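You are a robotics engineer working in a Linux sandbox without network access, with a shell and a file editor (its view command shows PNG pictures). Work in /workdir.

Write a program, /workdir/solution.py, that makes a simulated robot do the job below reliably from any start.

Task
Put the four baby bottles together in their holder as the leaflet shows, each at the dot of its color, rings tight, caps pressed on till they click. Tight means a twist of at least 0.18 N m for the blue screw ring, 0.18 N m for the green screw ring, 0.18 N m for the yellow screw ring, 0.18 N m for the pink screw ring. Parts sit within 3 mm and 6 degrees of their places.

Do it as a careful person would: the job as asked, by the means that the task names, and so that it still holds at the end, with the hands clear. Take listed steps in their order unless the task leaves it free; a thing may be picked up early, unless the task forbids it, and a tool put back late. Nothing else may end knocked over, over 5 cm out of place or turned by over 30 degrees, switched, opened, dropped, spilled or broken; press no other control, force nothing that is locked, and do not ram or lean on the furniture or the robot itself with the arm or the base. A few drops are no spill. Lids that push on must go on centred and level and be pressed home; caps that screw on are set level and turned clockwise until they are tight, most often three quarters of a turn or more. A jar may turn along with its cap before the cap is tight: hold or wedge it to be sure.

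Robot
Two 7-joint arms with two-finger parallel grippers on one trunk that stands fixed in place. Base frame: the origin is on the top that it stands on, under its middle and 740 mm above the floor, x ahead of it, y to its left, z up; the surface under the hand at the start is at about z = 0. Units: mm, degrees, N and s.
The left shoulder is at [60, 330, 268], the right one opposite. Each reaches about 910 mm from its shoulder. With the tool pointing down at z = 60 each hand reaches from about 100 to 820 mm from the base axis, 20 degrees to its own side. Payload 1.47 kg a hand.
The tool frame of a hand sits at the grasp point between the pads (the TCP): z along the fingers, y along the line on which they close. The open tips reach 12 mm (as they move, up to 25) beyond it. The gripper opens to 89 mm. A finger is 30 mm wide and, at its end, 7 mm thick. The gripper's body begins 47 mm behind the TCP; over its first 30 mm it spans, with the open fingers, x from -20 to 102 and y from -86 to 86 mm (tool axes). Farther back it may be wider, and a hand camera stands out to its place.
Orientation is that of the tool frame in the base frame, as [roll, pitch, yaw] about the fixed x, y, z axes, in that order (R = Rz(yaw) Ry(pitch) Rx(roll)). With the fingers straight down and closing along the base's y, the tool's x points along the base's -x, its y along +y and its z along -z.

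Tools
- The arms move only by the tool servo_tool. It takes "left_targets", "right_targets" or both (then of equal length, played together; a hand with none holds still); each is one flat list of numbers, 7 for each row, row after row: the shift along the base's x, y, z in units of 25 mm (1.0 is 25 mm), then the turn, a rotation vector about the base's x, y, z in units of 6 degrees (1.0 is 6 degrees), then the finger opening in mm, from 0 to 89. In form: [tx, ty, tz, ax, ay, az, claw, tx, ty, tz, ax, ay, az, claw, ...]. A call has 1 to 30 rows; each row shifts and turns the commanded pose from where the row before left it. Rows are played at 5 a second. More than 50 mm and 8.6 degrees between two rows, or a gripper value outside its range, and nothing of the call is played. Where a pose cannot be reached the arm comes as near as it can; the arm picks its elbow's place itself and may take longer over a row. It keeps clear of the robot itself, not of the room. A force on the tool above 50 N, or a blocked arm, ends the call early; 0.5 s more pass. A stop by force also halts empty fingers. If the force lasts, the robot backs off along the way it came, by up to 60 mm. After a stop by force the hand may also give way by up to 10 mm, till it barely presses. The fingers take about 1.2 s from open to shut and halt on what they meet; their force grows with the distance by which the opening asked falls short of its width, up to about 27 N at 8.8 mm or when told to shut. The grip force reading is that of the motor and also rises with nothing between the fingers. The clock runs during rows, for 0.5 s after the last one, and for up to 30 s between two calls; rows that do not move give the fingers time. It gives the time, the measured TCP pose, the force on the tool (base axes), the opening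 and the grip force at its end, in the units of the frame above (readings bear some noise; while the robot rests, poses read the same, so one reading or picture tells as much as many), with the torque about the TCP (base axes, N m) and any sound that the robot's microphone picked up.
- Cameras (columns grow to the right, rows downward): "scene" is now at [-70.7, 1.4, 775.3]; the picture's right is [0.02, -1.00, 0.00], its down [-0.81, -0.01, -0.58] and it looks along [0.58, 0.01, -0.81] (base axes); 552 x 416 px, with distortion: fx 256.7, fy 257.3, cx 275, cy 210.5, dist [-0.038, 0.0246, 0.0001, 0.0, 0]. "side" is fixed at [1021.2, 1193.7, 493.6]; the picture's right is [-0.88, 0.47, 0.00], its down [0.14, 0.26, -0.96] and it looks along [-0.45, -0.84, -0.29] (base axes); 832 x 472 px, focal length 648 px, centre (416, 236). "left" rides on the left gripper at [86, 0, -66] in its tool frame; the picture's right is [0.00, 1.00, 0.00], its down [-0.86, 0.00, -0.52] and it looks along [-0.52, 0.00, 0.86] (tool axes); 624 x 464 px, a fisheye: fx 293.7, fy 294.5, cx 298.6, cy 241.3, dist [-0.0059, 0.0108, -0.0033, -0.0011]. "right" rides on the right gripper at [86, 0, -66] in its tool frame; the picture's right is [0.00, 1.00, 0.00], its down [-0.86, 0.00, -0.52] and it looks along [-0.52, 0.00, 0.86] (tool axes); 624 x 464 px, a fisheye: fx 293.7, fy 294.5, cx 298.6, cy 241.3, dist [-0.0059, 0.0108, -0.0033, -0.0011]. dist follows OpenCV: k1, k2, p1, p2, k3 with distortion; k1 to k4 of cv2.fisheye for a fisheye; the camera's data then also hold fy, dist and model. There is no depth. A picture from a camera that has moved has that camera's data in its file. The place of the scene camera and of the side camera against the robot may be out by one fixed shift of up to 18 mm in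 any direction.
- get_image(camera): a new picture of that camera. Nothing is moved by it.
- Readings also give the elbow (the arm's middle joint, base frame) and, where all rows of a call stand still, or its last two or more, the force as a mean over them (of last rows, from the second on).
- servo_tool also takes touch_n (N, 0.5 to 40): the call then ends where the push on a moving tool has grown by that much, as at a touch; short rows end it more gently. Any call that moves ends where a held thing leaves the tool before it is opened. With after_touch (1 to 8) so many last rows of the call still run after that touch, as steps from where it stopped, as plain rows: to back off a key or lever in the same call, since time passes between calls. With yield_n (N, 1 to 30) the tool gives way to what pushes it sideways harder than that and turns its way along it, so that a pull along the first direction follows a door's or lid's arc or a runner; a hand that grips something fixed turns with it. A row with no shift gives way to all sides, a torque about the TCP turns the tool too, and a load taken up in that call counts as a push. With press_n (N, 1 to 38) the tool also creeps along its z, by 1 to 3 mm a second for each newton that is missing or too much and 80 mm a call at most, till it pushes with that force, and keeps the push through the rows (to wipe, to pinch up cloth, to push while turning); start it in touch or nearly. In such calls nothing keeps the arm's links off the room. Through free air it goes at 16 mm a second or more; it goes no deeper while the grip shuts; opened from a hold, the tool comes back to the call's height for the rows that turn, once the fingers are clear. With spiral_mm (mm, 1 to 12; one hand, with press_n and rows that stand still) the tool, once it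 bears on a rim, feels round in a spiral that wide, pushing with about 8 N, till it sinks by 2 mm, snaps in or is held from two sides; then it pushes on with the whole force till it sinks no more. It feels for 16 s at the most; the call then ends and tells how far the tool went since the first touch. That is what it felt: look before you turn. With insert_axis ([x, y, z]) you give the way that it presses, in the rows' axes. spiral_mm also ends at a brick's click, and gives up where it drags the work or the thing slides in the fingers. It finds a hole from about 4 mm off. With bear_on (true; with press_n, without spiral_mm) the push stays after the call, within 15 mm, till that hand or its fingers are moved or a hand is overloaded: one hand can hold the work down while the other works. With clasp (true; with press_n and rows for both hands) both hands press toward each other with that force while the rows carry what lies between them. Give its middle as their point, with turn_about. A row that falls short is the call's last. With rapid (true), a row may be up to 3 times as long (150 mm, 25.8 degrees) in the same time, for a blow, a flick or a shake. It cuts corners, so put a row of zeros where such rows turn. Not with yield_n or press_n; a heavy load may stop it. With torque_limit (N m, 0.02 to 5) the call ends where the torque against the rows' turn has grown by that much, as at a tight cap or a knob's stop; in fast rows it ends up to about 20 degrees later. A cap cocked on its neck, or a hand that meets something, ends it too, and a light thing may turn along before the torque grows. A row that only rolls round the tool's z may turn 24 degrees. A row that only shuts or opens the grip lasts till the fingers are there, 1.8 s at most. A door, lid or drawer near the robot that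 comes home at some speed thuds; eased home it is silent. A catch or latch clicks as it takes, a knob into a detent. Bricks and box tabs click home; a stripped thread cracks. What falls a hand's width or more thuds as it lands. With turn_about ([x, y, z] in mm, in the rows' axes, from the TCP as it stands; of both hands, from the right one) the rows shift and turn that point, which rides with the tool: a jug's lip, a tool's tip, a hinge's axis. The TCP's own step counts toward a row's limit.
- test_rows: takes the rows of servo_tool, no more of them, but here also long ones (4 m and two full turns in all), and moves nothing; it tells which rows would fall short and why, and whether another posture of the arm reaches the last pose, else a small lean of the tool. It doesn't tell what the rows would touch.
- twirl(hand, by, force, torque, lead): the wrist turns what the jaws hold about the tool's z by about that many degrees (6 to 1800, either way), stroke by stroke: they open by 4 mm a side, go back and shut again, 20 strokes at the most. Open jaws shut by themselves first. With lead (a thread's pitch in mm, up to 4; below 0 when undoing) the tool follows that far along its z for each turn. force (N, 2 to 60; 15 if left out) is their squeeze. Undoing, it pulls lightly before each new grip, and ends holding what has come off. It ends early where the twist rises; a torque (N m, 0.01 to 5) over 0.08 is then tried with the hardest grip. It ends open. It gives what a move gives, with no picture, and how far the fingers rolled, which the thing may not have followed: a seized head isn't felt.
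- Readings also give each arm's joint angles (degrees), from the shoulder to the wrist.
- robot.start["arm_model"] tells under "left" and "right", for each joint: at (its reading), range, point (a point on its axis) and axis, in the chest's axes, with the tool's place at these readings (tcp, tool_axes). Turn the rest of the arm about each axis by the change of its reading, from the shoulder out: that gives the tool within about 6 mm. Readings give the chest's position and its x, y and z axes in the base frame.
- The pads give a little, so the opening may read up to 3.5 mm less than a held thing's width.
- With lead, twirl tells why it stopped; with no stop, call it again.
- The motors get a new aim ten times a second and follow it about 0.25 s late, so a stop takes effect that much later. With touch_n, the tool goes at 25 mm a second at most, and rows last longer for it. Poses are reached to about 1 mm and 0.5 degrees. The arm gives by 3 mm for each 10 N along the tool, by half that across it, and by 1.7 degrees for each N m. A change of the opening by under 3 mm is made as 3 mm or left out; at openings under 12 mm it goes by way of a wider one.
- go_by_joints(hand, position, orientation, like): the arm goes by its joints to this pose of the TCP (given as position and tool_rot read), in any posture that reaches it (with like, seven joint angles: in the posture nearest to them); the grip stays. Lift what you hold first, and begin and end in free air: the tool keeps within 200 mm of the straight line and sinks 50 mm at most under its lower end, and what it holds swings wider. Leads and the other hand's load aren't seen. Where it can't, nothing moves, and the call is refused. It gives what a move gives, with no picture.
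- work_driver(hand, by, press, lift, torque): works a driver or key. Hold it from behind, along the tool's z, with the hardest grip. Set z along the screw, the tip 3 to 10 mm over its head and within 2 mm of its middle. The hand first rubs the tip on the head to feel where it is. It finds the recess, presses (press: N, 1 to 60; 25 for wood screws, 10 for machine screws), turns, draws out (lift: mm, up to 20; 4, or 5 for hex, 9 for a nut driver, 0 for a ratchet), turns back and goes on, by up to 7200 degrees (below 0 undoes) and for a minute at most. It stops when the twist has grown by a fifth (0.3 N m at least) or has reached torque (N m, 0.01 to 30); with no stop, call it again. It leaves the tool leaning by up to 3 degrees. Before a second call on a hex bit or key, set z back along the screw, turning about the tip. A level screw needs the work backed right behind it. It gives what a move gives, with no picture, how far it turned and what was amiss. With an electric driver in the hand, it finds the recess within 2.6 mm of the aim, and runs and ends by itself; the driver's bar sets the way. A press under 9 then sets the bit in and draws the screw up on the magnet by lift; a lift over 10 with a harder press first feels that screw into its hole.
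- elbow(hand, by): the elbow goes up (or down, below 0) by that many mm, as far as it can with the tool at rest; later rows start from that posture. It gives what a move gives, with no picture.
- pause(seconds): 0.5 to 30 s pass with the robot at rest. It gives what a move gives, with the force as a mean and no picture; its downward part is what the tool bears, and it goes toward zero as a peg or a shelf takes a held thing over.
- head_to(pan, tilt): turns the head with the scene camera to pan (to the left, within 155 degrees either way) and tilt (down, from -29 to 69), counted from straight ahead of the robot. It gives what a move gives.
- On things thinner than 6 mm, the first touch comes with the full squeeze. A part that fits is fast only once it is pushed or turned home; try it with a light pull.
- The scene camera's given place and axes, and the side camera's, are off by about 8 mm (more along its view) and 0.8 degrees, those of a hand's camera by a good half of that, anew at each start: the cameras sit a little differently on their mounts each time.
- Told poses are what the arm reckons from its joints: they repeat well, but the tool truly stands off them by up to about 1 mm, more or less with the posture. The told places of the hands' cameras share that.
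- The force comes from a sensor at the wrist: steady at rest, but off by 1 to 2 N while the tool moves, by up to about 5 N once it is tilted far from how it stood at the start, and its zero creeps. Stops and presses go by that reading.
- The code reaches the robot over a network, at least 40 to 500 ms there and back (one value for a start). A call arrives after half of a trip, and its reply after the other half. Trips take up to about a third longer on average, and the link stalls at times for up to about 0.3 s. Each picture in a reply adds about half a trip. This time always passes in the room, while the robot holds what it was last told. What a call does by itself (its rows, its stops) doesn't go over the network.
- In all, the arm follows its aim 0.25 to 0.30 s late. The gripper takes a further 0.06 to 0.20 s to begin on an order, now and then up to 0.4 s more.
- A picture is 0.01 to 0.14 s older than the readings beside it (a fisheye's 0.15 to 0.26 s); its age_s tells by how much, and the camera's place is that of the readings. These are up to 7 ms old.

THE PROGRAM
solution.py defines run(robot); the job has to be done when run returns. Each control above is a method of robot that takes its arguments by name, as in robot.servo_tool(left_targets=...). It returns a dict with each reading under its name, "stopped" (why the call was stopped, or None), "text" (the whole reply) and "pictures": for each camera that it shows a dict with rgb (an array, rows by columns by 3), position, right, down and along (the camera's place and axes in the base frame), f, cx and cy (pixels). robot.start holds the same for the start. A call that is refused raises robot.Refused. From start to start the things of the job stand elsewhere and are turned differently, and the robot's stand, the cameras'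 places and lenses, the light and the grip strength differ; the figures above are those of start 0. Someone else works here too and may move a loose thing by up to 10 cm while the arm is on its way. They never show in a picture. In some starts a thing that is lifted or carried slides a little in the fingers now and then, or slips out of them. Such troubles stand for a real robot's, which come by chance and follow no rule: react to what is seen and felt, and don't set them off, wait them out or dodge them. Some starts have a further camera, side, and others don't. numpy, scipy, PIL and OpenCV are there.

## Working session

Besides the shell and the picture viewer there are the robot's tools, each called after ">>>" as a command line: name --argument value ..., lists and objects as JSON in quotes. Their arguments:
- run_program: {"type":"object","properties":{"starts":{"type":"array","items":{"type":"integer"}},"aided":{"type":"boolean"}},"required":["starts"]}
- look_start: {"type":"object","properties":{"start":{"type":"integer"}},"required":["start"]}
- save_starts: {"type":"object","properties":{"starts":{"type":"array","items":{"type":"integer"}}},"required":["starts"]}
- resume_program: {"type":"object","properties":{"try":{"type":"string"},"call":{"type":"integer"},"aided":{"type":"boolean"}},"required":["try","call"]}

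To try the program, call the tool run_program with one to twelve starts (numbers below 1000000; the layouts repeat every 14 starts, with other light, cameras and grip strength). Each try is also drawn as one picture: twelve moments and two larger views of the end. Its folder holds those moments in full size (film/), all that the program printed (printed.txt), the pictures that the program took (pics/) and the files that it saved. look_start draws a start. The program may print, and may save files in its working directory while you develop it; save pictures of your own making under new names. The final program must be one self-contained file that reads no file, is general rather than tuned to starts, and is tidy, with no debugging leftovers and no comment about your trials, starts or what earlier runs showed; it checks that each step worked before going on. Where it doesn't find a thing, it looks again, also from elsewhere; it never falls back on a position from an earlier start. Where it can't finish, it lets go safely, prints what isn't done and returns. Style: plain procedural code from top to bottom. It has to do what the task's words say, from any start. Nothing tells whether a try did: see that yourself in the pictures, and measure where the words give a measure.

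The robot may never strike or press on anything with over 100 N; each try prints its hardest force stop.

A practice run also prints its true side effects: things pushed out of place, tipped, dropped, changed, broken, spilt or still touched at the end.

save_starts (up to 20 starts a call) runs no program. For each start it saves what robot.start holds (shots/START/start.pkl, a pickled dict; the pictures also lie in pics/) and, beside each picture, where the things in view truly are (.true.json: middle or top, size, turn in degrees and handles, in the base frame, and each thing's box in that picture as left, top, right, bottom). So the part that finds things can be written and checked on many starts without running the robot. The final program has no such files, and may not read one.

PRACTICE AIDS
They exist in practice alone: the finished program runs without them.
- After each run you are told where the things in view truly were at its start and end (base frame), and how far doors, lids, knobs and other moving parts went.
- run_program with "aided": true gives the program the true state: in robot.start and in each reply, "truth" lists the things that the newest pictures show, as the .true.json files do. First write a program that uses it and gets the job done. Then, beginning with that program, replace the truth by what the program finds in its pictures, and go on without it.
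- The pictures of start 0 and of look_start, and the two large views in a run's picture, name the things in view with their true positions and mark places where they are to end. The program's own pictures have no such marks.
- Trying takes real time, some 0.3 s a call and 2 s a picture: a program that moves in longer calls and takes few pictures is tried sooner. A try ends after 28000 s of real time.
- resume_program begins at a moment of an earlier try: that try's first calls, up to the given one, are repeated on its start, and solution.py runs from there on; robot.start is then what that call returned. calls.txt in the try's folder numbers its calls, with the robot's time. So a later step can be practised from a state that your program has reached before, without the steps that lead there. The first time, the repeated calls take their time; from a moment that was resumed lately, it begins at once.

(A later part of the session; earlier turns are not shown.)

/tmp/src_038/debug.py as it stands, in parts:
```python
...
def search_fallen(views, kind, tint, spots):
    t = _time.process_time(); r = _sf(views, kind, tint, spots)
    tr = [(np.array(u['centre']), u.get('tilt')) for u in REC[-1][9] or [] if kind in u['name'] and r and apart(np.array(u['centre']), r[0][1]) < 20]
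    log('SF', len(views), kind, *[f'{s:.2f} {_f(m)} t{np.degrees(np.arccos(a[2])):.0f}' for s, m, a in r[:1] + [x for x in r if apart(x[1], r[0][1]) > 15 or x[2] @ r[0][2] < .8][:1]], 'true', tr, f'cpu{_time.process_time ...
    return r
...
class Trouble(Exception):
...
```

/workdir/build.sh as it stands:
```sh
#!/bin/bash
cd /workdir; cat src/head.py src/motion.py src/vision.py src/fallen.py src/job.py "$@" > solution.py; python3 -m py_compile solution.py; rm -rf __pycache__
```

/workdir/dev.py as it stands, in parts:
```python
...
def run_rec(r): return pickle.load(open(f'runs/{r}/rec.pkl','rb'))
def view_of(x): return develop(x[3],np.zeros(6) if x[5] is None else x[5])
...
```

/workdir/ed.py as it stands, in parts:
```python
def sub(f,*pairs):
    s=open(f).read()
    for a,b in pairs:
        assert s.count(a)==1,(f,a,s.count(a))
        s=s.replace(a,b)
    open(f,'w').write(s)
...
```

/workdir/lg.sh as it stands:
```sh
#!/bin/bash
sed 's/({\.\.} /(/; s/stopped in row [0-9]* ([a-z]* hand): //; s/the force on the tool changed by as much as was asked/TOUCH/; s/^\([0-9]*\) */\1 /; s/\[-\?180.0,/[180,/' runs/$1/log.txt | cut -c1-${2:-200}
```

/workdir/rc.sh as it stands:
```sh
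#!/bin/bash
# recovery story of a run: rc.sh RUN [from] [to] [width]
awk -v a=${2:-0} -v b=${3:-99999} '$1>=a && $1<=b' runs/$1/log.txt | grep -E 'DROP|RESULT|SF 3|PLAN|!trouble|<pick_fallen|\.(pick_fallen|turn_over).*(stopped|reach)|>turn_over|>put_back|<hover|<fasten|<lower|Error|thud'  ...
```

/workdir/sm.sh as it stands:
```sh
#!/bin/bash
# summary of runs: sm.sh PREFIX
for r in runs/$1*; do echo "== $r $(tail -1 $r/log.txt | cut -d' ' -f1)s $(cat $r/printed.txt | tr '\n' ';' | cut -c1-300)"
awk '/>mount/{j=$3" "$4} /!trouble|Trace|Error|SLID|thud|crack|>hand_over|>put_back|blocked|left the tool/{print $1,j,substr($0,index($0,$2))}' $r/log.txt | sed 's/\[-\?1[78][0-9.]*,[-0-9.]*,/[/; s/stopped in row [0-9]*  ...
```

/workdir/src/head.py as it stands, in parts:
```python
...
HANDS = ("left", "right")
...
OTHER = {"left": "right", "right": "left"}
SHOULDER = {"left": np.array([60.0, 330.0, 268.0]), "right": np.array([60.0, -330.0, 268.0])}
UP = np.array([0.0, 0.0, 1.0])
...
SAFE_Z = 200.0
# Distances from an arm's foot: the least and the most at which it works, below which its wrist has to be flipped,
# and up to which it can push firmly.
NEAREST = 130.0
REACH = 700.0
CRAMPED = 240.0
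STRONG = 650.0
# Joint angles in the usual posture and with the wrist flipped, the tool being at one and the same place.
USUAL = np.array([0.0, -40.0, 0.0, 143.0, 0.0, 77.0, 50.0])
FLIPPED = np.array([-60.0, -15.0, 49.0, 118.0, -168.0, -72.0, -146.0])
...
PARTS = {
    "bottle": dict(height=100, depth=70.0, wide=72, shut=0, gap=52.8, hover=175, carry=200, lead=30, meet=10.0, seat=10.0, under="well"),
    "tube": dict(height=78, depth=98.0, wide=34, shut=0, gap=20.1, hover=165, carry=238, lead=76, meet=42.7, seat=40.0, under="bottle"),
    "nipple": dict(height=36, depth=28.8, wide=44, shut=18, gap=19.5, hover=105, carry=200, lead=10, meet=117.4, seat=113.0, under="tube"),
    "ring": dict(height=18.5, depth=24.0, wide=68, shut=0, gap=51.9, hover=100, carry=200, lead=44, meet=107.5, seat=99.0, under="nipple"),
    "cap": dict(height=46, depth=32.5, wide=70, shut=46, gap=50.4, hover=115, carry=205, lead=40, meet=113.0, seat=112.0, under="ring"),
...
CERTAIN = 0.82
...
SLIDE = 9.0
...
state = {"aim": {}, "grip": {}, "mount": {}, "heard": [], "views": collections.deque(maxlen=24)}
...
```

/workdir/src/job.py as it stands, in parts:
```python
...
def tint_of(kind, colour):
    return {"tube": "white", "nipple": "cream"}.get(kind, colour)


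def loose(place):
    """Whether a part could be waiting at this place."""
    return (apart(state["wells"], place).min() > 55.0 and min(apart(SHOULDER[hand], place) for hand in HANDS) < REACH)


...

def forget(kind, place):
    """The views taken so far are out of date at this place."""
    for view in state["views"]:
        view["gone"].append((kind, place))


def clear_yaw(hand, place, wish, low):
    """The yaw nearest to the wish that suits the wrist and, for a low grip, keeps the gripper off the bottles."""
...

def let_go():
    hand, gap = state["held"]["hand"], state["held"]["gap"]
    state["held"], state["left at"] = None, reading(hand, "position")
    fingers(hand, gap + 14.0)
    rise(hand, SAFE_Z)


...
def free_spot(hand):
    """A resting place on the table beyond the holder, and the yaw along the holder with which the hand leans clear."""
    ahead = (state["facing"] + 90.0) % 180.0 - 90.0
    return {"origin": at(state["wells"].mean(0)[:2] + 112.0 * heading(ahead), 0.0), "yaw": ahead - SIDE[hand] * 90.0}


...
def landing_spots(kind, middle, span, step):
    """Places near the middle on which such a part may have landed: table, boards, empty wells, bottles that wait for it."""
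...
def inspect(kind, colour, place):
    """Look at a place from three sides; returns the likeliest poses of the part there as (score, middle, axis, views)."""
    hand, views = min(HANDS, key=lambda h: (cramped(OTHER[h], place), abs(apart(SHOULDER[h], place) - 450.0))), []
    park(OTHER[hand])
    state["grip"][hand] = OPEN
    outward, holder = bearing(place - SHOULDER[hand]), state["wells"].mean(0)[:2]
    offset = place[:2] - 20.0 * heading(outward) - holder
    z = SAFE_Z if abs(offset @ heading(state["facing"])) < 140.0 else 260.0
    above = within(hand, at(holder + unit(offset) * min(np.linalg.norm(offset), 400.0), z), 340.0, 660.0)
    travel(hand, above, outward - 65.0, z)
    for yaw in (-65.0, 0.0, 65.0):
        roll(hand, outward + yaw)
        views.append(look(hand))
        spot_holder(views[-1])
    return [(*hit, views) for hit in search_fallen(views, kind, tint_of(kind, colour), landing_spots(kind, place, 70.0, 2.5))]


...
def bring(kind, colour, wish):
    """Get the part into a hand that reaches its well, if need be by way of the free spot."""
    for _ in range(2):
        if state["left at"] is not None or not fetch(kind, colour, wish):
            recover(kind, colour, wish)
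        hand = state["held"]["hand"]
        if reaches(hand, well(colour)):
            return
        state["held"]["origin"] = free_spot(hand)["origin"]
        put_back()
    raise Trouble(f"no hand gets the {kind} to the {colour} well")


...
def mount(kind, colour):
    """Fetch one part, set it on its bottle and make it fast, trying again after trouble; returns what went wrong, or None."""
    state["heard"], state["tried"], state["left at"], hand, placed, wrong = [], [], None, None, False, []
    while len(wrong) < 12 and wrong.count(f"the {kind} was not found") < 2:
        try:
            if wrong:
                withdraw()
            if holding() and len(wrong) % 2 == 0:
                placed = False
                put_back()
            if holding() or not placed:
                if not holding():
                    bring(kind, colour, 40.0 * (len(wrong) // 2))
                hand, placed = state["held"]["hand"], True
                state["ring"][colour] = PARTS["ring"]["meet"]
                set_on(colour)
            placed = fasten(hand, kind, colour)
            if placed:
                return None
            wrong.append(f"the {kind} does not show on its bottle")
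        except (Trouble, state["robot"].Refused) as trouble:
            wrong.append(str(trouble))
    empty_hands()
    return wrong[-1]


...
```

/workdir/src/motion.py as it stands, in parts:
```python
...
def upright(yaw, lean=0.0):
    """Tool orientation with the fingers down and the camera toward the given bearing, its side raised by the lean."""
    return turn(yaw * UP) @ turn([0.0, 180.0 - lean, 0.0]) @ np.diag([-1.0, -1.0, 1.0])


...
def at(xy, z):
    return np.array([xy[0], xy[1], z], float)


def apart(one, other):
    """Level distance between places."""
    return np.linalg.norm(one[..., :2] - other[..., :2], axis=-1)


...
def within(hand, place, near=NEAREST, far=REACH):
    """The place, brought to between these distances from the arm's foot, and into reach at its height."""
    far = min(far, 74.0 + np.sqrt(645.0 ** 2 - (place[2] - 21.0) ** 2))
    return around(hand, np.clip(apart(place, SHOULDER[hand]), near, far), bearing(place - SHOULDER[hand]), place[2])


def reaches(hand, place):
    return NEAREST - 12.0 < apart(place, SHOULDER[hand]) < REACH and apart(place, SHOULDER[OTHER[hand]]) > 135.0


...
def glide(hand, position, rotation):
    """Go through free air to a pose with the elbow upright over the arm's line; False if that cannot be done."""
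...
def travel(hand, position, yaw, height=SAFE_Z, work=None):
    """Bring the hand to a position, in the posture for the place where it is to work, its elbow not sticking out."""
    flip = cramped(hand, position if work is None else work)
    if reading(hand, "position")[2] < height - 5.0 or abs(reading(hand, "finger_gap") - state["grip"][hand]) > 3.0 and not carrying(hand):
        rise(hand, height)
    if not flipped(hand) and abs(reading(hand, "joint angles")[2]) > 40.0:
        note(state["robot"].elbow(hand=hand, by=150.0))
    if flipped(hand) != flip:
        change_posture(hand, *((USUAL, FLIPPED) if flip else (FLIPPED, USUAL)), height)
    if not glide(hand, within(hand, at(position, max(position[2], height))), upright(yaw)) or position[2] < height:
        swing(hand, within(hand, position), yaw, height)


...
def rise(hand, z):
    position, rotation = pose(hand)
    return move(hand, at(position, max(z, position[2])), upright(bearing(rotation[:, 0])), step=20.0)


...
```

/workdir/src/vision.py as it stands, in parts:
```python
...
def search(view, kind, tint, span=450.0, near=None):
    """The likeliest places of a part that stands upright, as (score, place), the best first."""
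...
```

```bash
cd /workdir; ./sm.sh 039 190 22
```

```text
== runs/039_start186 1122s 
438 (nipple green) .fingers [546.3,293.9,39.6] [-0.2] F [-0.6,-0.1,0.6] Mz 0.01 g 18.80 4.10 the held thing left the tool 
470 (nipple yellow) .fingers [545.1,377.4,39.4] [-0.7] F [-0.2,-0.2,-0.1] Mz 0.00 g 19.60 2.10 the held thing left the tool 
== runs/039_start189 1273s 
== runs/039_start190 1322s 
== runs/039_start203 1321s 
201 (bottle yellow) !trouble the bottle met something 17 mm over its place
231 (tube blue) !trouble the left hand did not get to [  40. -234.  165.]: out of reach
234 (tube blue) !trouble the left hand did not get to [ -24. -365.  165.]: out of reach
== runs/039_start215 2372s yellow bottle: the left hand did not get to [ 161. -210.  200.]: out of reach;green bottle: the left hand did not get to [ 164. -293.  200.]: out of reach;not done: the yellow bottle, from its nipple on;not done: the green bottle, from its ring on;
216 (bottle green) !trouble the right hand did not get to [ 180. -280.  200.]: out of reach
760 (nipple green) !trouble the left hand did not get to [ 162. -293.  200.]: out of reach
763 (nipple green) !trouble the left hand did not get to [ 162. -293.  200.]: out of reach
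764 (nipple green) >put_back ()
900 (nipple yellow) !trouble the left hand did not get to [ 161. -210.  200.]: out of reach
903 (nipple yellow) !trouble the left hand did not get to [ 161. -210.  200.]: out of reach
904 (nipple yellow) >put_back ()
972 (nipple yellow) !trouble the left hand did not get to [ 161. -210.  200.]: out of reach
975 (nipple yellow) !trouble the left hand did not get to [ 161. -210.  200.]: out of reach
976 (nipple yellow) >put_back ()
1042 (nipple yellow) !trouble the left hand did not get to [ 161. -210.  200.]: out of reach
1045 (nipple yellow) !trouble the left hand did not get to [ 161. -210.  200.]: out of reach
1046 (nipple yellow) >put_back ()
1114 (nipple yellow) !trouble the left hand did not get to [ 161. -210.  200.]: out of reach
1117 (nipple yellow) !trouble the left hand did not get to [ 161. -210.  200.]: out of reach
1118 (nipple yellow) >put_back ()
1186 (nipple yellow) !trouble the left hand did not get to [ 161. -210.  200.]: out of reach
1190 (nipple yellow) !trouble the left hand did not get to [ 161. -210.  200.]: out of reach
1192 (nipple yellow) >put_back ()
1262 (nipple yellow) !trouble the left hand did not get to [ 161. -210.  200.]: out of reach
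1267 (nipple yellow) !trouble the left hand did not get to [ 161. -210.  200.]: out of reach
1269 (nipple yellow) >put_back ()
== runs/039_start229 1985s green bottle: the left hand did not get to [ 163. -292.  200.]: out of reach;yellow bottle: the left hand did not get to [ 162. -209.  200.]: out of reach;not done: the yellow bottle, from its nipple on;not done: the green bottle, from its nipple on;
660 (nipple green) !trouble the left hand did not get to [ 163. -292.  200.]: out of reach
662 (nipple green) !trouble the left hand did not get to [ 163. -292.  200.]: out of reach
663 (nipple green) >put_back ()
719 (nipple green) .fingers [295.7,142.1,40.0] [39.8] F [-0.3,-0.7,-0.1] Mz 0.01 g 19.80 2.80 the held thing left the tool 
725 (nipple green) !trouble the left hand did not get to [ 163. -292.  200.]: out of reach
728 (nipple green) !trouble the left hand did not get to [ 163. -292.  200.]: out of reach
729 (nipple green) >put_back ()
788 (nipple green) !trouble the left hand did not get to [ 163. -292.  200.]: out of reach
790 (nipple green) !trouble the left hand did not get to [ 163. -292.  200.]: out of reach
791 (nipple green) >put_back ()
853 (nipple green) !trouble the left hand did not get to [ 163. -292.  200.]: out of reach
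855 (nipple green) !trouble the left hand did not get to [ 163. -292.  200.]: out of reach
856 (nipple green) >put_back ()
919 (nipple green) !trouble the left hand did not get to [ 163. -292.  200.]: out of reach
921 (nipple green) !trouble the left hand did not get to [ 163. -292.  200.]: out of reach
922 (nipple green) >put_back ()
986 (nipple green) !trouble the left hand did not get to [ 163. -292.  200.]: out of reach
988 (nipple green) !trouble the left hand did not get to [ 163. -292.  200.]: out of reach
990 (nipple green) >put_back ()
1034 (nipple yellow) !trouble the left hand did not get to [ 162. -209.  200.]: out of reach
1036 (nipple yellow) !trouble the left hand did not get to [ 162. -209.  200.]: out of reach
1037 (nipple yellow) >put_back ()
```

```bash
cd /workdir; ./lg.sh 039_start215 420 | awk '$1>=196 && $1<=222' | grep -vE '^\S+ \.(fingers|press|ease|roll)'; echo; ./lg.sh 039_start215 420 | awk '$1>=755 && $1<=761'; echo;  ./lg.sh 039_start203 200 | awk '$1>=180 && $1<=226' | grep -vE '^\S+ \.(fingers|press|ease|roll)'; echo; for r in 039_start215 039_start189; do ./lg.sh $r 260 | grep -B7 -A1 -E 'force on the tool (was|rose|exce|went)|above|overload|50 N|51 N' | head -24; done; grep -c REFUSED runs/039*/log.txt
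```

```text
201 REFUSED right [570.4,-238.6,412.2] [-37.3,-24.5,30.5,127.5,-105.0,-16.2,-72.5]
213 REFUSED right [180.1,-280.4,200.0] [-1.4,-38.8,13.0,154.4,-171.0,-63.9,-165.9]
216 .swing [192.2,-279.7,205.8] [180,0.0,-12.4] F [-0.1,-0.4,-0.3] Mz -0.01 g 53.50 23.30  right hand out of reach, approached as far as the arm can: row 7 (row 7: the arm would meet the robot's body; short by 14.0 mm and 3.0 degrees)[-18.6, -39.6, 21.9, 152.5, -164.9, -65.7, -175.3]
216 !trouble the right hand did not get to [ 180. -280.  200.]: out of reach
217 >set_on (green)
218 look 20 right [179.8,-280.1,199.4] q [1.0,-39.0,11.0,154.0,-172.0,-64.0,-164.0]
218 <fit (well [189.7,-294.8,10.0] 3.00) ([189.9,-295.0,10.0] 1.67)

756 >set_on (green)
756 REFUSED left [162.3,-292.7,200.0] [80.7,33.6,0.0,75.1,0.0,71.3,77.6]
760 .swing [189.2,-264.2,199.6] [180,-0.1,-3.0] F [0.1,0.7,0.3] Mz -0.02 g 19.20 4.10  left hand out of reach, approached as far as the arm can: row 16 (row 16: the arm would meet the other arm; short by 38.0 mm and 0.0 degrees)[61.7, 29.8, 21.2, 83.2, -11.3, 69.1, 81.5]
760 !trouble the left hand did not get to [ 162. -293.  200.]: out of reach
761 >set_on (green)
761 REFUSED left [162.3,-292.7,200.0] [80.7,33.6,0.0,75.1,0.0,71.3,77.6]

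182 look 28 right [352.6,-262.8,174.6] q [12.0,-30.0,0.0,154.0,0.0,56.0,12.0]
182 <fit_heights (bottle [372.1,-262.4,10.0]) (([372.1,-262.4,10.0] 1.40) ([364.9,-262.6,0.0] 0.88))
185 look 29 right [372.3,-261.9,139.9] q [12.0,-22.0,0.0,154.0,0.0,48.0,12.0]
185 <fit (bottle [372.1,-262.4,10.0] 3.00) ([371.9,-262.4,10.0] 1.54)
185 <fit (bottle [364.9,-262.6,0.0] 3.00) ([364.7,-262.2,0.0] 0.79)
185 <hover [371.9,-262.4,10.0]
185 >pick (right bottle [371.9,-262.4,10.0])
189 .sink [372.8,-261.9,80.0] [180,0.0,0.2] F [0.2,-0.2,-0.1] Mz 0.00 g 71.90 0.10  
193 >set_on (yellow)
195 look 30 right [371.8,37.6,199.9] q [44.0,4.0,6.0,117.0,-0.0,60.0,45.0]
195 <fit (well [401.0,40.8,10.0] 3.00) ([401.0,40.6,10.0] 1.85)
199 >lower (right bottle [402.0,40.7,80.2])
201 .sink [401.1,41.3,97.6] [179.8,0.0,5.2] F [0.1,-0.7,-0.9] Mz 0.00 g 52.80 26.40 TOUCH 
201 <lower 17.40
201 !trouble the bottle met something 17 mm over its place
203 >set_on (yellow)
204 look 31 right [371.6,37.8,199.8] q [48.0,4.0,2.0,117.0,-0.0,59.0,45.0]
204 <fit (well [399.7,40.3,10.0] 3.00) ([399.7,40.3,10.0] 1.82)
208 >lower (right bottle [400.7,40.4,80.2])
210 .sink [401.2,40.0,83.9] [179.8,0.2,5.2] F [-0.1,0.1,-0.9] Mz 0.00 g 52.80 26.80  
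211 .sink [401.4,40.4,80.4] [179.8,0.1,5.2] F [-0.1,-0.4,0.1] Mz -0.01 g 52.80 26.40 TOUCH 
211 <lower 0.20
215 >fasten (right bottle yellow)
216 look 32 right [370.3,37.0,199.7] q [46.0,3.0,4.0,118.0,-0.0,58.0,45.0]
216 <fit (bottle [399.3,41.0,10.0] 3.00) ([399.9,41.0,10.0] 1.36)
216 <fit (well [399.3,41.0,10.0] 3.00) ([399.3,41.0,10.0] 0.86)
216 <fasten True
216 >mount (tube blue)
222 >hover (left tube blue [59.7,-233.6,13.0] 0.00)

1610 .fingers [189.3,-380.2,133.9] [-179.8,0.1,-84.1] F [-0.3,0.1,0.2] Mz -0.02 g 58.50 0.10  
1612 .roll [189.2,-381.1,133.7] [-179.7,0.2,-41.2] F [0.1,0.3,0.2] Mz -0.02 g 58.50 0.00  
1615 .fingers [189.4,-380.0,135.2] [180,0.1,-41.8] F [-0.1,0.7,0.6] Mz -0.02 g 46.50 23.30  
1615 >stroke (right [189.4,-380.8,134.8] -41.42 -83.90 40.00 0.40)
1617 .press [189.9,-380.5,134.8] [179.9,-0.1,-41.9] F [-2.5,2.0,21.8] Mz -0.05 g 46.50 23.20  
1619 .press [190.4,-380.5,134.5] [179.9,-0.1,-41.9] F [-4.4,3.2,37.9] Mz -0.06 g 46.50 23.60  
1620 .press [190.5,-380.6,134.6] [179.9,-0.1,-41.9] F [-4.8,3.5,40.9] Mz -0.05 g 46.50 24.40  
1622 .stroke [190.3,-380.1,134.9] [179.9,-0.1,-48.2] F [-0.8,0.7,2.3] Mz -0.03 g 46.50 23.40 nd): the force on the tool passed its limit at 50 N (the readings are from after the stop) 
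1622 <stroke (the force on the tool passed its limit at 50 N (the readings are from after the stop); the commanded pose is now the me -0.30)
1623 .fingers [190.3,-380.1,134.8] [179.9,-0.1,-48.2] F [0.0,0.4,0.2] Mz -0.02 g 58.00 0.10  
680 <stroke (None 1.90)
681 .fingers [415.9,-129.3,135.6] [179.8,-0.2,-132.1] F [-0.2,-0.1,0.5] Mz -0.01 g 58.50 0.10  
683 .roll [416.1,-129.7,135.4] [-179.8,-0.1,27.9] F [-0.1,0.0,0.3] Mz -0.01 g 58.50 0.00  
687 .fingers [417.2,-129.6,136.6] [179.7,0.1,27.8] F [-0.4,0.2,0.5] Mz -0.02 g 46.00 26.60  
687 >stroke (left [416.8,-129.5,136.3] 27.83 -132.17 40.00 0.10)
689 .press [417.1,-129.5,135.7] [-179.8,0.0,27.8] F [-0.6,0.8,22.0] Mz -0.02 g 46.00 27.50  
691 .press [417.1,-129.4,135.5] [-179.9,0.0,27.8] F [-0.5,0.9,39.9] Mz -0.02 g 46.00 26.70  
694 .stroke [417.0,-129.2,135.0] [180,0.4,-53.2] F [-0.1,-0.1,0.8] Mz -0.02 g 46.00 27.00 nd): the force on the tool passed its limit at 51 N (the readings are from after the stop) 
694 <stroke (the force on the tool passed its limit at 51 N (the readings are from after the stop); the commanded pose is now the me 0.50)
696 .fingers [417.1,-129.6,134.9] [180,0.3,-53.2] F [-0.2,-0.3,0.2] Mz -0.01 g 58.50 0.10  
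runs/039_start186/log.txt:0
runs/039_start189/log.txt:0
runs/039_start190/log.txt:0
runs/039_start203/log.txt:2
runs/039_start215/log.txt:47
runs/039_start229/log.txt:43
```

```bash
cd /workdir; cat > /tmp/e41.py <<'E'
from ed import *
sub('src/motion.py',("SHOULDER[OTHER[hand]]) > 135.0","SHOULDER[OTHER[hand]]) > FOREIGN"),
('''    if not glide(hand, within(hand, at(position, max(position[2], height))), upright(yaw)) or position[2] < height:
''','''    above = within(hand, at(position, max(position[2], height)))
    arrived = glide(hand, above, upright(yaw)) or flip and all(glide(hand, place, upright(yaw)) for place in (within(hand, above, 190.0), above))
    if not arrived or position[2] < height:
'''))
sub('src/head.py',("""# Distances from an arm's foot: the least and the most at which it works, below which its wrist has to be flipped,
# and up to which it can push firmly.
""","""# Distances from an arm's foot: the least and the most at which it works, below which its wrist has to be flipped,
# up to which it can push firmly, and within which it is in the other arm's way.
"""),("STRONG = 650.0\n","STRONG = 650.0\nFOREIGN = 200.0\n"))
sub('src/job.py',('''    return (apart(state["wells"], place).min() > 55.0 and min(apart(SHOULDER[hand], place) for hand in HANDS) < REACH)''',
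'''    return apart(state["wells"], place).min() > 55.0 and any(reaches(hand, place) for hand in HANDS)'''),
('''        state["held"]["origin"] = free_spot(hand)["origin"]
''','''        origin = free_spot(hand)["origin"]
        state["held"].update(origin=origin, yaw=clear_yaw(hand, origin, state["facing"], True))
'''))
E
./py /tmp/e41.py; ./build.sh src/debug.py
```

```text
(no output)
```

>>> run_program --starts '[243,257,271]'

```text
start 243: the program ran to its end; ended at 2299 s after 1312 calls; force stops 1, the hardest at 52 N; side effects: none; picture: runs/040_start243/film.png
truly, at the start (base frame, mm): bottle holder middle [198.0, -252.0, 16.0], turned 90.0 degrees; blue baby bottle middle [223.0, -549.0, 60.0], turned 86.0 degrees; vent tube middle [308.0, -663.0, 52.0], turned 86.0 degrees; rubber nipple middle [296.0, -24.0, 28.0], turned 90.0 degrees; green baby bottle middle [136.0, -591.0, 60.0], turned 86.0 degrees; vent tube middle [311.0, -607.0, 52.0], turned 86.0 degrees; rubber nipple middle [296.0, 60.0, 28.0], turned 90.0 degrees; yellow baby bottle middle [142.0, -499.0, 60.0], turned 86.0 degrees; vent tube middle [315.0, -551.0, 52.0], turned 86.0 degrees; rubber nipple middle [296.0, 144.0, 28.0], turned 90.0 degrees; pink baby bottle middle [217.0, -640.0, 60.0], turned 86.0 degrees; vent tube middle [319.0, -495.0, 52.0], turned 86.0 degrees; rubber nipple middle [296.0, 228.0, 28.0], turned 90.0 degrees; blue screw ring middle [212.0, 144.0, 19.0], turned 90.0 degrees; blue bottle cap middle [126.0, 60.0, 33.0], turned 90.0 degrees; green screw ring middle [212.0, -24.0, 19.0], turned 90.0 degrees
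truly, at the end (base frame, mm): bottle holder middle [201.0, -252.0, 16.0], turned 90.0 degrees; blue baby bottle middle [193.0, -379.0, 60.0], turned 33.0 degrees; vent tube middle [195.0, -209.0, 79.0], turned 79.0 degrees; rubber nipple middle [194.0, -379.0, 131.0], turned 39.0 degrees; green baby bottle middle [194.0, -294.0, 60.0], turned 74.0 degrees; vent tube middle [194.0, -294.0, 79.0], turned 71.0 degrees; rubber nipple middle [195.0, -124.0, 131.0], turned 92.0 degrees; yellow baby bottle middle [195.0, -209.0, 60.0], turned 165.0 degrees; vent tube middle [193.0, -379.0, 79.0], turned 31.0 degrees; rubber nipple middle [194.0, -294.0, 131.0], turned 77.0 degrees; pink baby bottle middle [195.0, -125.0, 60.0], turned 82.0 degrees; vent tube middle [195.0, -125.0, 79.0], turned 81.0 degrees; rubber nipple middle [195.0, -210.0, 131.0], turned 82.0 degrees; blue screw ring middle [193.0, -379.0, 109.0], turned 30.0 degrees; blue bottle cap middle [193.0, -379.0, 135.0], turned 45.0 degrees; green screw ring middle [194.0, -294.0, 109.0], turned 38.0 degrees

start 257: the program ran to its end; ended at 4994 s after 2792 calls; force stops 0; side effects: none; picture: runs/040_start257/film.png
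truly, at the start (base frame, mm): bottle holder middle [198.0, -252.0, 16.0], turned 90.0 degrees; blue baby bottle middle [223.0, -549.0, 60.0], turned 86.0 degrees; vent tube middle [307.0, -663.0, 52.0], turned 86.0 degrees; rubber nipple middle [296.0, -24.0, 28.0], turned 90.0 degrees; green baby bottle middle [136.0, -591.0, 60.0], turned 86.0 degrees; vent tube middle [311.0, -607.0, 52.0], turned 86.0 degrees; rubber nipple middle [296.0, 60.0, 28.0], turned 90.0 degrees; yellow baby bottle middle [142.0, -499.0, 60.0], turned 86.0 degrees; vent tube middle [315.0, -551.0, 52.0], turned 86.0 degrees; rubber nipple middle [296.0, 144.0, 28.0], turned 90.0 degrees; pink baby bottle middle [217.0, -640.0, 60.0], turned 86.0 degrees; vent tube middle [319.0, -495.0, 52.0], turned 86.0 degrees; rubber nipple middle [296.0, 228.0, 28.0], turned 90.0 degrees; blue screw ring middle [212.0, 144.0, 19.0], turned 90.0 degrees; blue bottle cap middle [126.0, 60.0, 33.0], turned 90.0 degrees; green screw ring middle [212.0, -24.0, 19.0], turned 90.0 degrees
truly, at the end (base frame, mm): bottle holder middle [200.0, -253.0, 16.0], turned 90.0 degrees; blue baby bottle middle [195.0, -381.0, 60.0], turned 32.0 degrees; vent tube middle [195.0, -381.0, 79.0], turned 31.0 degrees; rubber nipple middle [194.0, -126.0, 131.0], turned 81.0 degrees; green baby bottle middle [194.0, -296.0, 60.0], turned 69.0 degrees; vent tube middle [193.0, -126.0, 79.0], turned 77.0 degrees; rubber nipple middle [195.0, -382.0, 131.0], turned 37.0 degrees; yellow baby bottle middle [194.0, -211.0, 60.0], turned 89.0 degrees; vent tube middle [194.0, -295.0, 79.0], turned 63.0 degrees; rubber nipple middle [194.0, -295.0, 131.0], turned 69.0 degrees; pink baby bottle middle [193.0, -126.0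, 60.0], turned 77.0 degrees; vent tube middle [320.0, -496.0, 52.0], turned 66.0 degrees; rubber nipple middle [296.0, 228.0, 28.0], turned 90.0 degrees; blue screw ring middle [195.0, -381.0, 109.0], turned 29.0 degrees; blue bottle cap middle [195.0, -381.0, 135.0], turned 43.0 degrees; green screw ring middle [194.0, -296.0, 109.0], turned 29.0 degrees
yellow bottle: the fingers did not get round the fallen tube
not done: the yellow bottle, from its tube on

start 271: the program ran to its end; ended at 1971 s after 1275 calls; force stops 1, the hardest at 53 N; side effects: none; picture: runs/040_start271/film.png
truly, at the start (base frame, mm): bottle holder middle [198.0, -252.0, 16.0], turned 90.0 degrees; blue baby bottle middle [223.0, -549.0, 60.0], turned 86.0 degrees; vent tube middle [308.0, -663.0, 52.0], turned 86.0 degrees; rubber nipple middle [296.0, -24.0, 28.0], turned 90.0 degrees; green baby bottle middle [136.0, -591.0, 60.0], turned 86.0 degrees; vent tube middle [311.0, -607.0, 52.0], turned 86.0 degrees; rubber nipple middle [296.0, 60.0, 28.0], turned 90.0 degrees; yellow baby bottle middle [142.0, -499.0, 60.0], turned 86.0 degrees; vent tube middle [315.0, -551.0, 52.0], turned 86.0 degrees; rubber nipple middle [296.0, 144.0, 28.0], turned 90.0 degrees; pink baby bottle middle [217.0, -640.0, 60.0], turned 86.0 degrees; vent tube middle [319.0, -495.0, 52.0], turned 86.0 degrees; rubber nipple middle [296.0, 228.0, 28.0], turned 90.0 degrees; blue screw ring middle [212.0, 144.0, 19.0], turned 90.0 degrees; blue bottle cap middle [126.0, 60.0, 33.0], turned 90.0 degrees; green screw ring middle [212.0, -24.0, 19.0], turned 90.0 degrees
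truly, at the end (base frame, mm): bottle holder middle [202.0, -253.0, 16.0], turned 89.0 degrees; blue baby bottle middle [195.0, -381.0, 60.0], turned 28.0 degrees; vent tube middle [196.0, -210.0, 79.0], turned 77.0 degrees; rubber nipple middle [194.0, -381.0, 131.0], turned 38.0 degrees; green baby bottle middle [195.0, -296.0, 60.0], turned 70.0 degrees; vent tube middle [195.0, -296.0, 79.0], turned 69.0 degrees; rubber nipple middle [197.0, -127.0, 131.0], turned 84.0 degrees; yellow baby bottle middle [196.0, -210.0, 60.0], turned 164.0 degrees; vent tube middle [196.0, -126.0, 79.0], turned 79.0 degrees; rubber nipple middle [196.0, -296.0, 131.0], turned 75.0 degrees; pink baby bottle middle [197.0, -126.0, 60.0], turned 80.0 degrees; vent tube middle [195.0, -381.0, 79.0], turned 32.0 degrees; rubber nipple middle [196.0, -210.0, 131.0], turned 84.0 degrees; blue screw ring middle [195.0, -381.0, 109.0], turned 28.0 degrees; blue bottle cap middle [195.0, -381.0, 135.0], turned 44.0 degrees; green screw ring middle [195.0, -296.0, 109.0], turned 33.0 degrees
```

```bash
cd /workdir; ./sm.sh 040 170 16; grep -c REFUSED runs/040*/log.txt; ./rc.sh 040_start257 0 1300 170 | awk '$1>500' | head -50
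```

```text
== runs/040_start243 2299s 
763 (nipple yellow) .fingers [295.1,228.0,39.2] [-1.1] F [-0.5,-0.9,0.7] Mz 0.01 g 18.20 1.70 the held thing left the tool 
1593 (ring yellow) >put_back ()
2038 (cap green) >put_back ()
2193 (cap yellow) !trouble the cap slipped out
== runs/040_start257 4994s yellow bottle: the fingers did not get round the fallen tube;not done: the yellow bottle, from its tube on;
490 (tube yellow) !trouble the tube slipped out
821 (tube yellow) !trouble the fingers did not get round the fallen tube
1171 (tube yellow) !trouble the fingers did not get round the fallen tube
1477 (tube yellow) !trouble the fingers did not get round the fallen tube
1760 (tube yellow) !trouble the fingers did not get round the fallen tube
2042 (tube yellow) !trouble the fingers did not get round the fallen tube
2325 (tube yellow) !trouble the tube was not found
2660 (tube yellow) !trouble the fingers did not get round the fallen tube
2953 (tube yellow) !trouble the fingers did not get round the fallen tube
3250 (tube yellow) !trouble the fingers did not get round the fallen tube
3566 (tube yellow) !trouble the fingers did not get round the fallen tube
3884 (tube yellow) !trouble the fingers did not get round the fallen tube
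4867 (cap green) >put_back ()
== runs/040_start271 1971s 
1389 (ring yellow) >put_back ()
1778 (cap green) >put_back ()
runs/040_start243/log.txt:36
runs/040_start257/log.txt:34
runs/040_start271/log.txt:37
521 SF 3 tube 0.39 [245,439,20] t88 0.36 [259,484,25] t90 true ()
533 SF 3 tube 0.59 [372,375,24] t86 0.51 [392,380,28] t87 true ()
544 SF 3 tube 0.80 [371,369,31] t88 0.69 [373,387,18] t88 true ()
562 SF 3 tube 0.60 [317,-492,51] t7 0.45 [283,-475,19] t86 true ()
584 SF 3 tube 0.55 [450,131,22] t76 0.51 [450,108,23] t78 true ()
599 SF 3 tube 0.56 [453,-357,17] t79 0.55 [453,-388,18] t79 true ()
624 SF 3 tube 0.47 [452,-255,12] t76 0.45 [452,-121,12] t76 true ()
637 SF 3 tube 0.53 [384,391,13] t73 0.46 [394,368,31] t88 true ()
650 SF 3 tube 0.60 [309,197,32] t116 0.54 [293,226,46] t177 true ()
671 SF 3 tube 0.63 [263,231,16] t79 0.60 [242,232,13] t79 true ()
684 SF 3 tube 0.47 [309,117,35] t125 0.46 [294,149,46] t167 true ()
711 SF 3 tube 0.53 [310,111,31] t114 0.48 [233,0,37] t99 true ()
723 SF 3 tube 0.51 [213,-216,48] t74 0.49 [210,-257,13] t75 true ()
745 SF 3 tube 0.33 [452,-153,15] t79 0.32 [452,-137,14] t80 true ()
758 SF 3 tube 0.50 [451,-552,19] t79 0.45 [449,-485,22] t76 true ()
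770 SF 3 tube 0.49 [421,-56,28] t105 0.49 [451,-208,12] t78 true ()
793 SF 3 tube 0.64 [373,380,28] t90 0.48 [399,379,29] t86 true ()
793 PLAN [417,368,43] z [-4,0,-8] x [8,-0,-4] needed 60.00 clear 4.40 n 9
821 !trouble MISS tube
831 SF 3 tube 0.60 [372,386,19] t89 0.49 [392,379,28] t84 true ()
850 SF 3 tube 0.57 [448,85,16] t76 0.57 [449,-64,13] t76 true ()
862 SF 3 tube 0.41 [285,362,28] t84 0.39 [237,442,19] t90 true ()
884 SF 3 tube 0.64 [316,-496,52] t5 0.47 [283,-476,20] t86 true ()
896 SF 3 tube 0.57 [312,-502,51] t15 0.48 [316,-534,28] t106 true ()
916 SF 3 tube 0.53 [451,-415,14] t81 0.53 [451,-350,13] t80 true ()
929 SF 3 tube 0.50 [452,-318,14] t81 0.49 [452,-272,14] t79 true ()
953 SF 3 tube 0.47 [449,-139,14] t77 0.44 [453,-241,14] t74 true ()
966 SF 3 tube 0.44 [453,248,30] t96 0.43 [447,152,18] t87 true ()
978 SF 3 tube 0.56 [374,367,32] t91 0.55 [385,392,12] t75 true ()
1001 SF 3 tube 0.62 [263,231,13] t80 0.60 [242,224,16] t81 true ()
1014 SF 3 tube 0.44 [309,118,36] t131 0.43 [293,148,46] t170 true ()
1038 SF 3 tube 0.66 [257,-26,28] t100 0.65 [246,-93,14] t79 true ()
1054 SF 3 tube 0.53 [207,-209,60] t81 0.50 [164,-217,59] t84 true ()
1069 SF 3 tube 0.54 [450,124,17] t80 0.53 [453,-3,22] t82 true ()
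1089 SF 3 tube 0.37 [557,-170,28] t88 0.33 [453,-189,17] t82 true ()
1101 SF 3 tube 0.50 [456,-517,23] t70 0.47 [452,-495,21] t75 true ()
1114 SF 3 tube 0.53 [447,-21,12] t78 0.48 [452,-110,12] t77 true ()
1135 SF 3 tube 0.80 [371,369,31] t88 0.72 [371,389,16] t84 true ()
1146 SF 3 tube 0.62 [373,388,18] t87 0.41 [390,379,18] t87 true ()
1146 PLAN [412,368,59] z [-0,0,-10] x [10,-0,-0] needed 85.00 clear 23.03 n 9
1171 !trouble MISS tube
1180 SF 3 tube 0.59 [372,384,23] t88 0.44 [394,390,15] t81 true ()
1198 SF 3 tube 0.79 [371,370,30] t88 0.72 [379,388,17] t86 true ()
1208 SF 3 tube 0.38 [253,497,18] t88 0.36 [236,428,29] t85 true ()
1229 SF 3 tube 0.60 [316,-496,52] t5 0.48 [339,-522,27] t105 true ()
1240 SF 3 tube 0.57 [318,-498,52] t4 0.51 [319,-508,32] t105 true ()
1260 SF 3 tube 0.59 [449,82,16] t76 0.58 [450,114,21] t76 true ()
1274 SF 3 tube 0.50 [451,-415,14] t82 0.50 [451,-349,14] t81 true ()
1295 SF 3 tube 0.47 [450,200,16] t81 0.45 [448,177,19] t84 true ()
```

View /workdir/runs/040_start243/film.png

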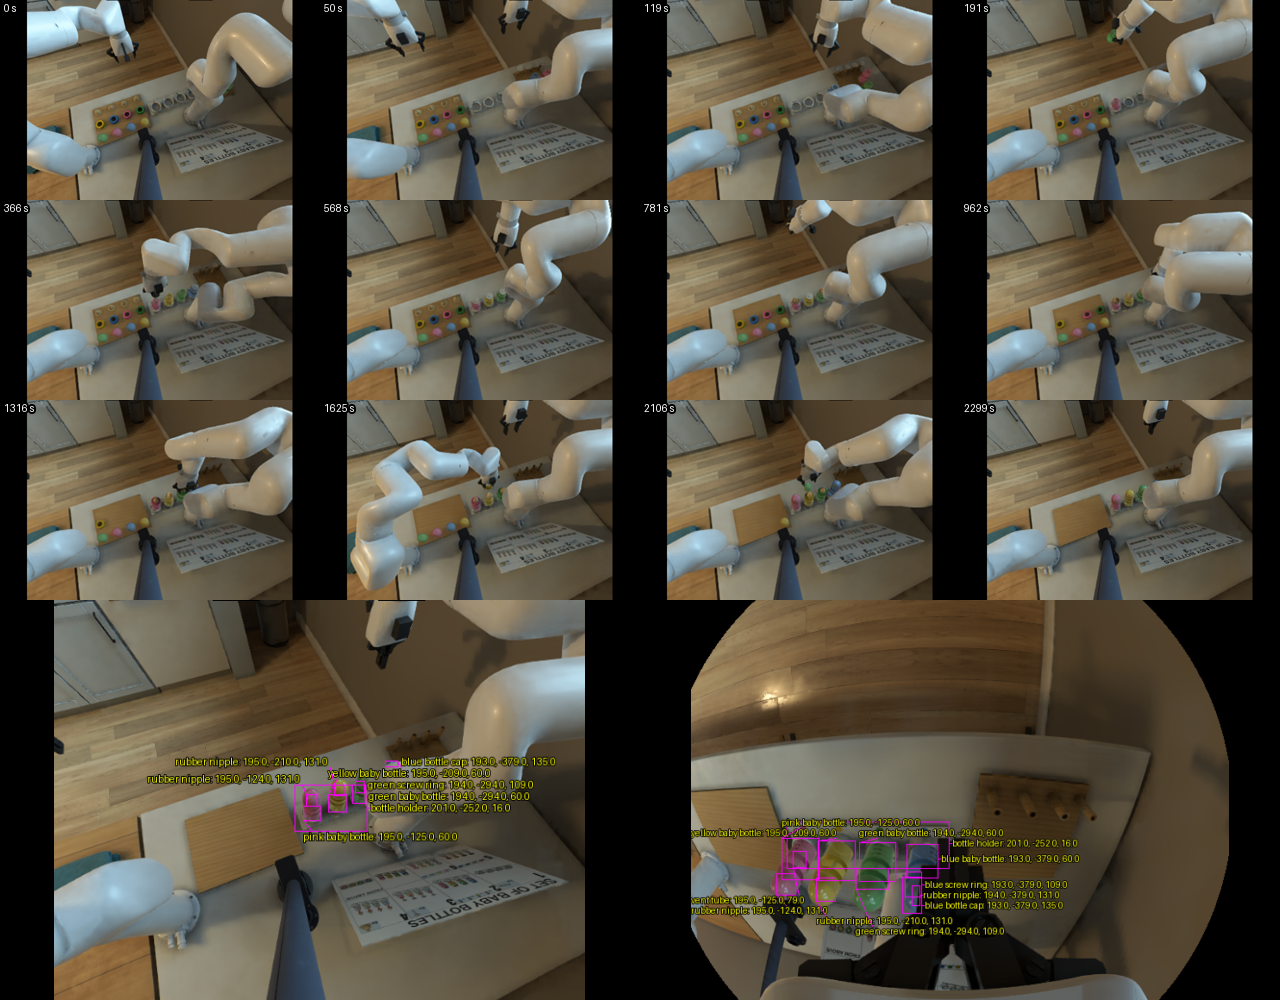

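```bash
cd /workdir; ./lg.sh 040_start257 220 | awk '$1>=455 && $1<=522' | grep -vE '^\S+ \.(press|ease|roll)'; grep -h REFUSED runs/040_start271/log.txt | awk '{$1=""; print}' | cut -c1-110 | sed 's/\.[0-9]//g' | sort | uniq -c | sort -rn | head -12
```

```text
455 .sink [190.5,-296.0,147.9] [180,-0.2,-10.4] F [0.1,0.7,0.3] Mz 0.01 g 0.00 21.80  
456 .sink [191.3,-295.8,145.2] [-179.9,0.2,-10.4] F [0.1,1.0,0.7] Mz 0.01 g 0.00 22.90 TOUCH 
464 <fasten True
464 >mount (tube yellow)
464 >hover (right tube yellow [318.2,-496.4,13.0] 0.00)
467 >change_posture (right [-60.0,-15.0,49.0,118.0,-168.0,-72.0,-146.0] [0.0,-40.0,0.0,143.0,0.0,77.0,50.0] 200.00)
480 look 41 right [298.0,-496.0,165.3] q [-33.0,-32.0,-2.0,157.0,-1.0,55.0,-33.0]
480 <fit_heights (tube [318.0,-495.8,13.0]) (([318.0,-495.8,13.0] 1.76))
482 look 42 right [318.4,-495.9,126.9] q [-32.0,-24.0,-1.0,158.0,0.0,45.0,-32.0]
482 <fit (tube [318.0,-495.8,13.0] 3.00) ([318.2,-495.8,13.0] 1.23)
482 <hover [318.2,-495.8,13.0]
482 >pick (right tube [318.2,-495.8,13.0])
484 .sink [317.8,-495.7,115.1] [180,0.3,-0.8] F [0.2,0.7,0.2] Mz 0.02 g 34.00 0.10  
486 .sink [318.5,-496.2,110.8] [179.8,-0.2,-0.8] F [0.2,0.8,0.7] Mz 0.00 g 34.00 0.40 TOUCH 
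488 .fingers [317.7,-495.8,111.5] [179.8,-0.2,-0.8] F [0.2,0.5,0.2] Mz 0.01 g 20.00 26.70  
490 !trouble the tube slipped out
490 >recover (tube yellow 0.00)
496 look 43 right [346.2,-514.1,200.1] q [-33.0,-23.0,0.0,144.0,0.0,59.0,65.0]
497 look 44 right [346.4,-514.1,200.1] q [-22.0,-24.0,-10.0,145.0,-5.0,59.0,4.0]
499 look 45 right [346.4,-514.2,199.8] q [-11.0,-25.0,-21.0,145.0,-10.0,60.0,-57.0]
499 SF 3 tube 0.57 [311.2,-501.0,51.5] t15 0.53 [317.9,-507.9,27.3] t105 true () cpu4
508 look 46 left [455.6,275.1,319.6] q [8.0,-16.0,0.0,118.0,0.0,78.0,8.0]
508 SF 1 tube 0.98 [255.4,423.4,34.8] t109 0.97 [392.0,391.9,32.8] t106 true () cpu6
517 look 47 left [282.3,72.0,200.4] q [48.0,-24.0,2.0,145.0,1.0,59.0,10.0]
519 look 48 left [282.6,72.0,200.1] q [35.0,-24.0,13.0,144.0,6.0,59.0,70.0]
521 look 49 left [282.4,72.2,200.5] q [25.0,-26.0,23.0,144.0,11.0,60.0,130.0]
521 SF 3 tube 0.39 [245.6,439.7,20.0] t88 0.36 [259.9,484.7,25.0] t90 true () cpu2
      6  REFUSED right [185,-363,200] [-38,-38,13,154,-171,-64,-166]
      6  REFUSED right [185,-362,200] [-38,-38,13,154,-171,-64,-166]
      4  REFUSED right [570,-239,411] [-37,-24,30,127,-105,-16,-72]
      4  REFUSED right [186,-362,200] [-38,-38,13,154,-171,-64,-166]
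      3  REFUSED right [571,-239,412] [-37,-24,30,127,-105,-16,-72]
      3  REFUSED right [571,-239,411] [-37,-24,30,127,-105,-16,-72]
      3  REFUSED right [570,-238,411] [-37,-24,30,127,-105,-16,-72]
      2  REFUSED right [185,-363,205] [-38,-39,13,153,-171,-64,-166]
      2  REFUSED left [585,298,465] [-30,-27,25,130,-83,2,-48]
      1  REFUSED right [181,-283,200] [-2,-38,13,154,-171,-64,-165]
      1  REFUSED right [180,-282,200] [-2,-38,13,154,-171,-64,-165]
      1  REFUSED right [180,-281,200] [-2,-38,13,154,-171,-64,-166]
```

```bash
cd /workdir; for k in bottle tube nipple ring cap; do echo -n "$k: "; cat runs/03[3-9]*/log.txt runs/040*/log.txt | awk -v k=$k '/>lower/{c=($4==k)} /<lower/{if(c) print int($3+100.5)-100}' | sort -n | uniq -c | awk '{printf "%s×%s ",$2,$1}'; echo; done; for r in runs/03[3-9]*/log.txt runs/040*/log.txt; do awk -v r=$r '/>pick |>set_on|>put_back|>pick_fallen|>turn_over/{last=$2; t=$1} /DROP/{d=1} /slipped out/{if(!d) print r, $1, $4, last, $1-t; d=0}' $r; done | sed 's/runs.//; s/.log.txt//'; cat /tmp/drop4.py /tmp/drop2.py | head -70
```

```text
bottle: -1×1 0×91 1×2 3×1 5×2 7×1 8×1 10×1 16×2 17×1 
tube: 0×82 1×7 7×1 8×1 12×2 14×2 19×1 
nipple: 0×18 1×54 2×1 3×1 
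ring: -7×1 -6×1 -3×1 -2×1 -1×1 0×65 1×4 
cap: -2×1 -1×17 0×55 1×1 
033_start170 318 tube >set_on 1
033_start170 318 tube >set_on 1
033_start172 386 tube >pick 10
033_start172 386 tube >pick 10
033_start176 436 nipple >set_on 8
033_start176 436 nipple >set_on 8
033_start176 436 nipple >set_on 8
033_start176 458 nipple >pick 8
033_start176 458 nipple >pick 8
035_start161 1184 tube >set_on 9
035_start161 1184 tube >set_on 9
035_start165 626 tube >set_on 3
035_start165 1731 nipple >pick 8
035_start165 1731 nipple >pick 8
035_start165 1958 ring >put_back 3
035_start165 1958 ring >put_back 3
035_start166 1238 nipple >pick_fallen 22
035_start166 1238 nipple >pick_fallen 22
036_start181 790 nipple >pick_fallen 28
036_start181 832 nipple >pick_fallen 29
038_start201 68 bottle >pick 8
038_start201 599 bottle >set_on 4
038_start201 1027 bottle >pick_fallen 22
040_start243 2193 cap >pick 8
040_start257 490 tube >pick 8

WANTED = lambda kind, colour: colour == 'blue' and kind != 'bottle' or (kind, colour) in (('tube', 'pink'), ('cap', 'pink'))
def assemble():
    find_holder()
    for hand in HANDS[::-1]: calibrate(hand)
    for kind, following in zip(PARTS, [*PARTS, None][1:]):
        for colour in ('blue', 'pink'):
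            if state['next'][colour] == kind:
                wrong = mount(kind, colour); log('RESULT', kind, colour, str(wrong))
                if not wrong: state['next'][colour] = following

DROPPED = set(); RNG = []
def drop(colour):
    hand, kind = state['held']['hand'], state['held']['kind']
    if not RNG: RNG.append(np.random.default_rng(int(abs(reading('left', 'joint angles').sum()) * 1000)))
    p = reading(hand, 'position'); poses = line(hand, at(well(colour), p[2]), step=30.0)
    k = int(RNG[0].integers(0, len(poses))); rows = []
    for i, (q, r) in enumerate(poses[:k + 1]):
        rows += [*((q - p) / 25.0), 0, 0, 0, state['grip'][hand] if i < k else state['held']['gap'] + 12]; p = q
    state['grip'][hand] = float(state['held']['gap'] + 12)
    state['last'] = state['robot'].servo_tool(**{hand + '_targets': [float(x) for x in rows]})
    state['last'] = state['robot'].pause(seconds=2.0)
    log('DROP', kind, colour, p); state['left at'] = p; state['aim'][hand] = pose(hand)
    raise Trouble('dropped on purpose')
_set_on = set_on
def set_on(colour):
    key = state['held']['kind'], colour
    if key not in DROPPED and WANTED(*key):
        DROPPED.add(key); drop(colour)
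    return _set_on(colour)
```

```bash
cd /workdir; cat > /tmp/e42.py <<'E'
from ed import *
sub('src/job.py',
('''    return [(*hit, views) for hit in search_fallen(views, kind, tint_of(kind, colour), landing_spots(kind, place, 70.0, 2.5))]
''','''    hits = search_fallen(views, kind, tint_of(kind, colour), landing_spots(kind, place, 70.0, 2.5))
    if kind == "tube" and state["taken at"] is not None:
        hits += [(score, foot + PARTS[kind]["height"] / 2 * UP, UP) for score, foot in search(views[1], kind, "white", 6.0, state["taken at"])]
    return [(score, middle, axis, views) for score, middle, axis in hits
            if score > CERTAIN or sum(apart(middle, position) < 60.0 for position, _ in state["tried"]) < 3]
'''),
('''returns the likeliest poses of the part there as (score, middle, axis, views)."""''',
 '''returns the likeliest poses of the part there as (score, middle, axis, views).

    A tube may also have slid back into its stand. A doubtful pose is given up after three grips in vain."""'''),
('''    forget(kind, place)
    rise(hand, part["carry"])''','''    state["taken at"] = place
    forget(kind, place)
    rise(hand, part["carry"])'''),
('''    state["heard"], state["tried"], state["left at"], hand, placed, wrong = [], [], None, None, False, []
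''','''    state.update({"heard": [], "tried": [], "taken at": None, "left at": None})
    hand, placed, wrong = None, False, []
'''),
('''    let_go()


def press_home''','''    if short < 1.0 - SLIDE:
        raise Trouble(f"the {kind} met nothing at its place")
    let_go()


def press_home'''))
E
./py /tmp/e42.py; cat > /tmp/t_s.py <<'E'
from dev import *
R=run_rec('040_start257')
for i in (43,44,45):
    v=view_of(R[i]); print(i,[(round(s,2),p.round()) for s,p in search(v,'tube','white',6.0,np.array([318.2,-495.8,13.]))], [(round(s,2),p.round()) for s,p in search(v,'tube','white',6.0,np.array([315,-551,13.]))])
E
./py /tmp/t_s.py; ./build.sh src/debug.py; python3 vr.py a 0.7 3 runs/040_start257 44 46 53
```

```text
43 [(np.float64(1.17), array([ 320., -496.,   13.]))] []
44 [(np.float64(1.16), array([ 319., -496.,   13.]))] []
45 [(np.float64(1.53), array([ 319., -497.,   13.]))] []
```

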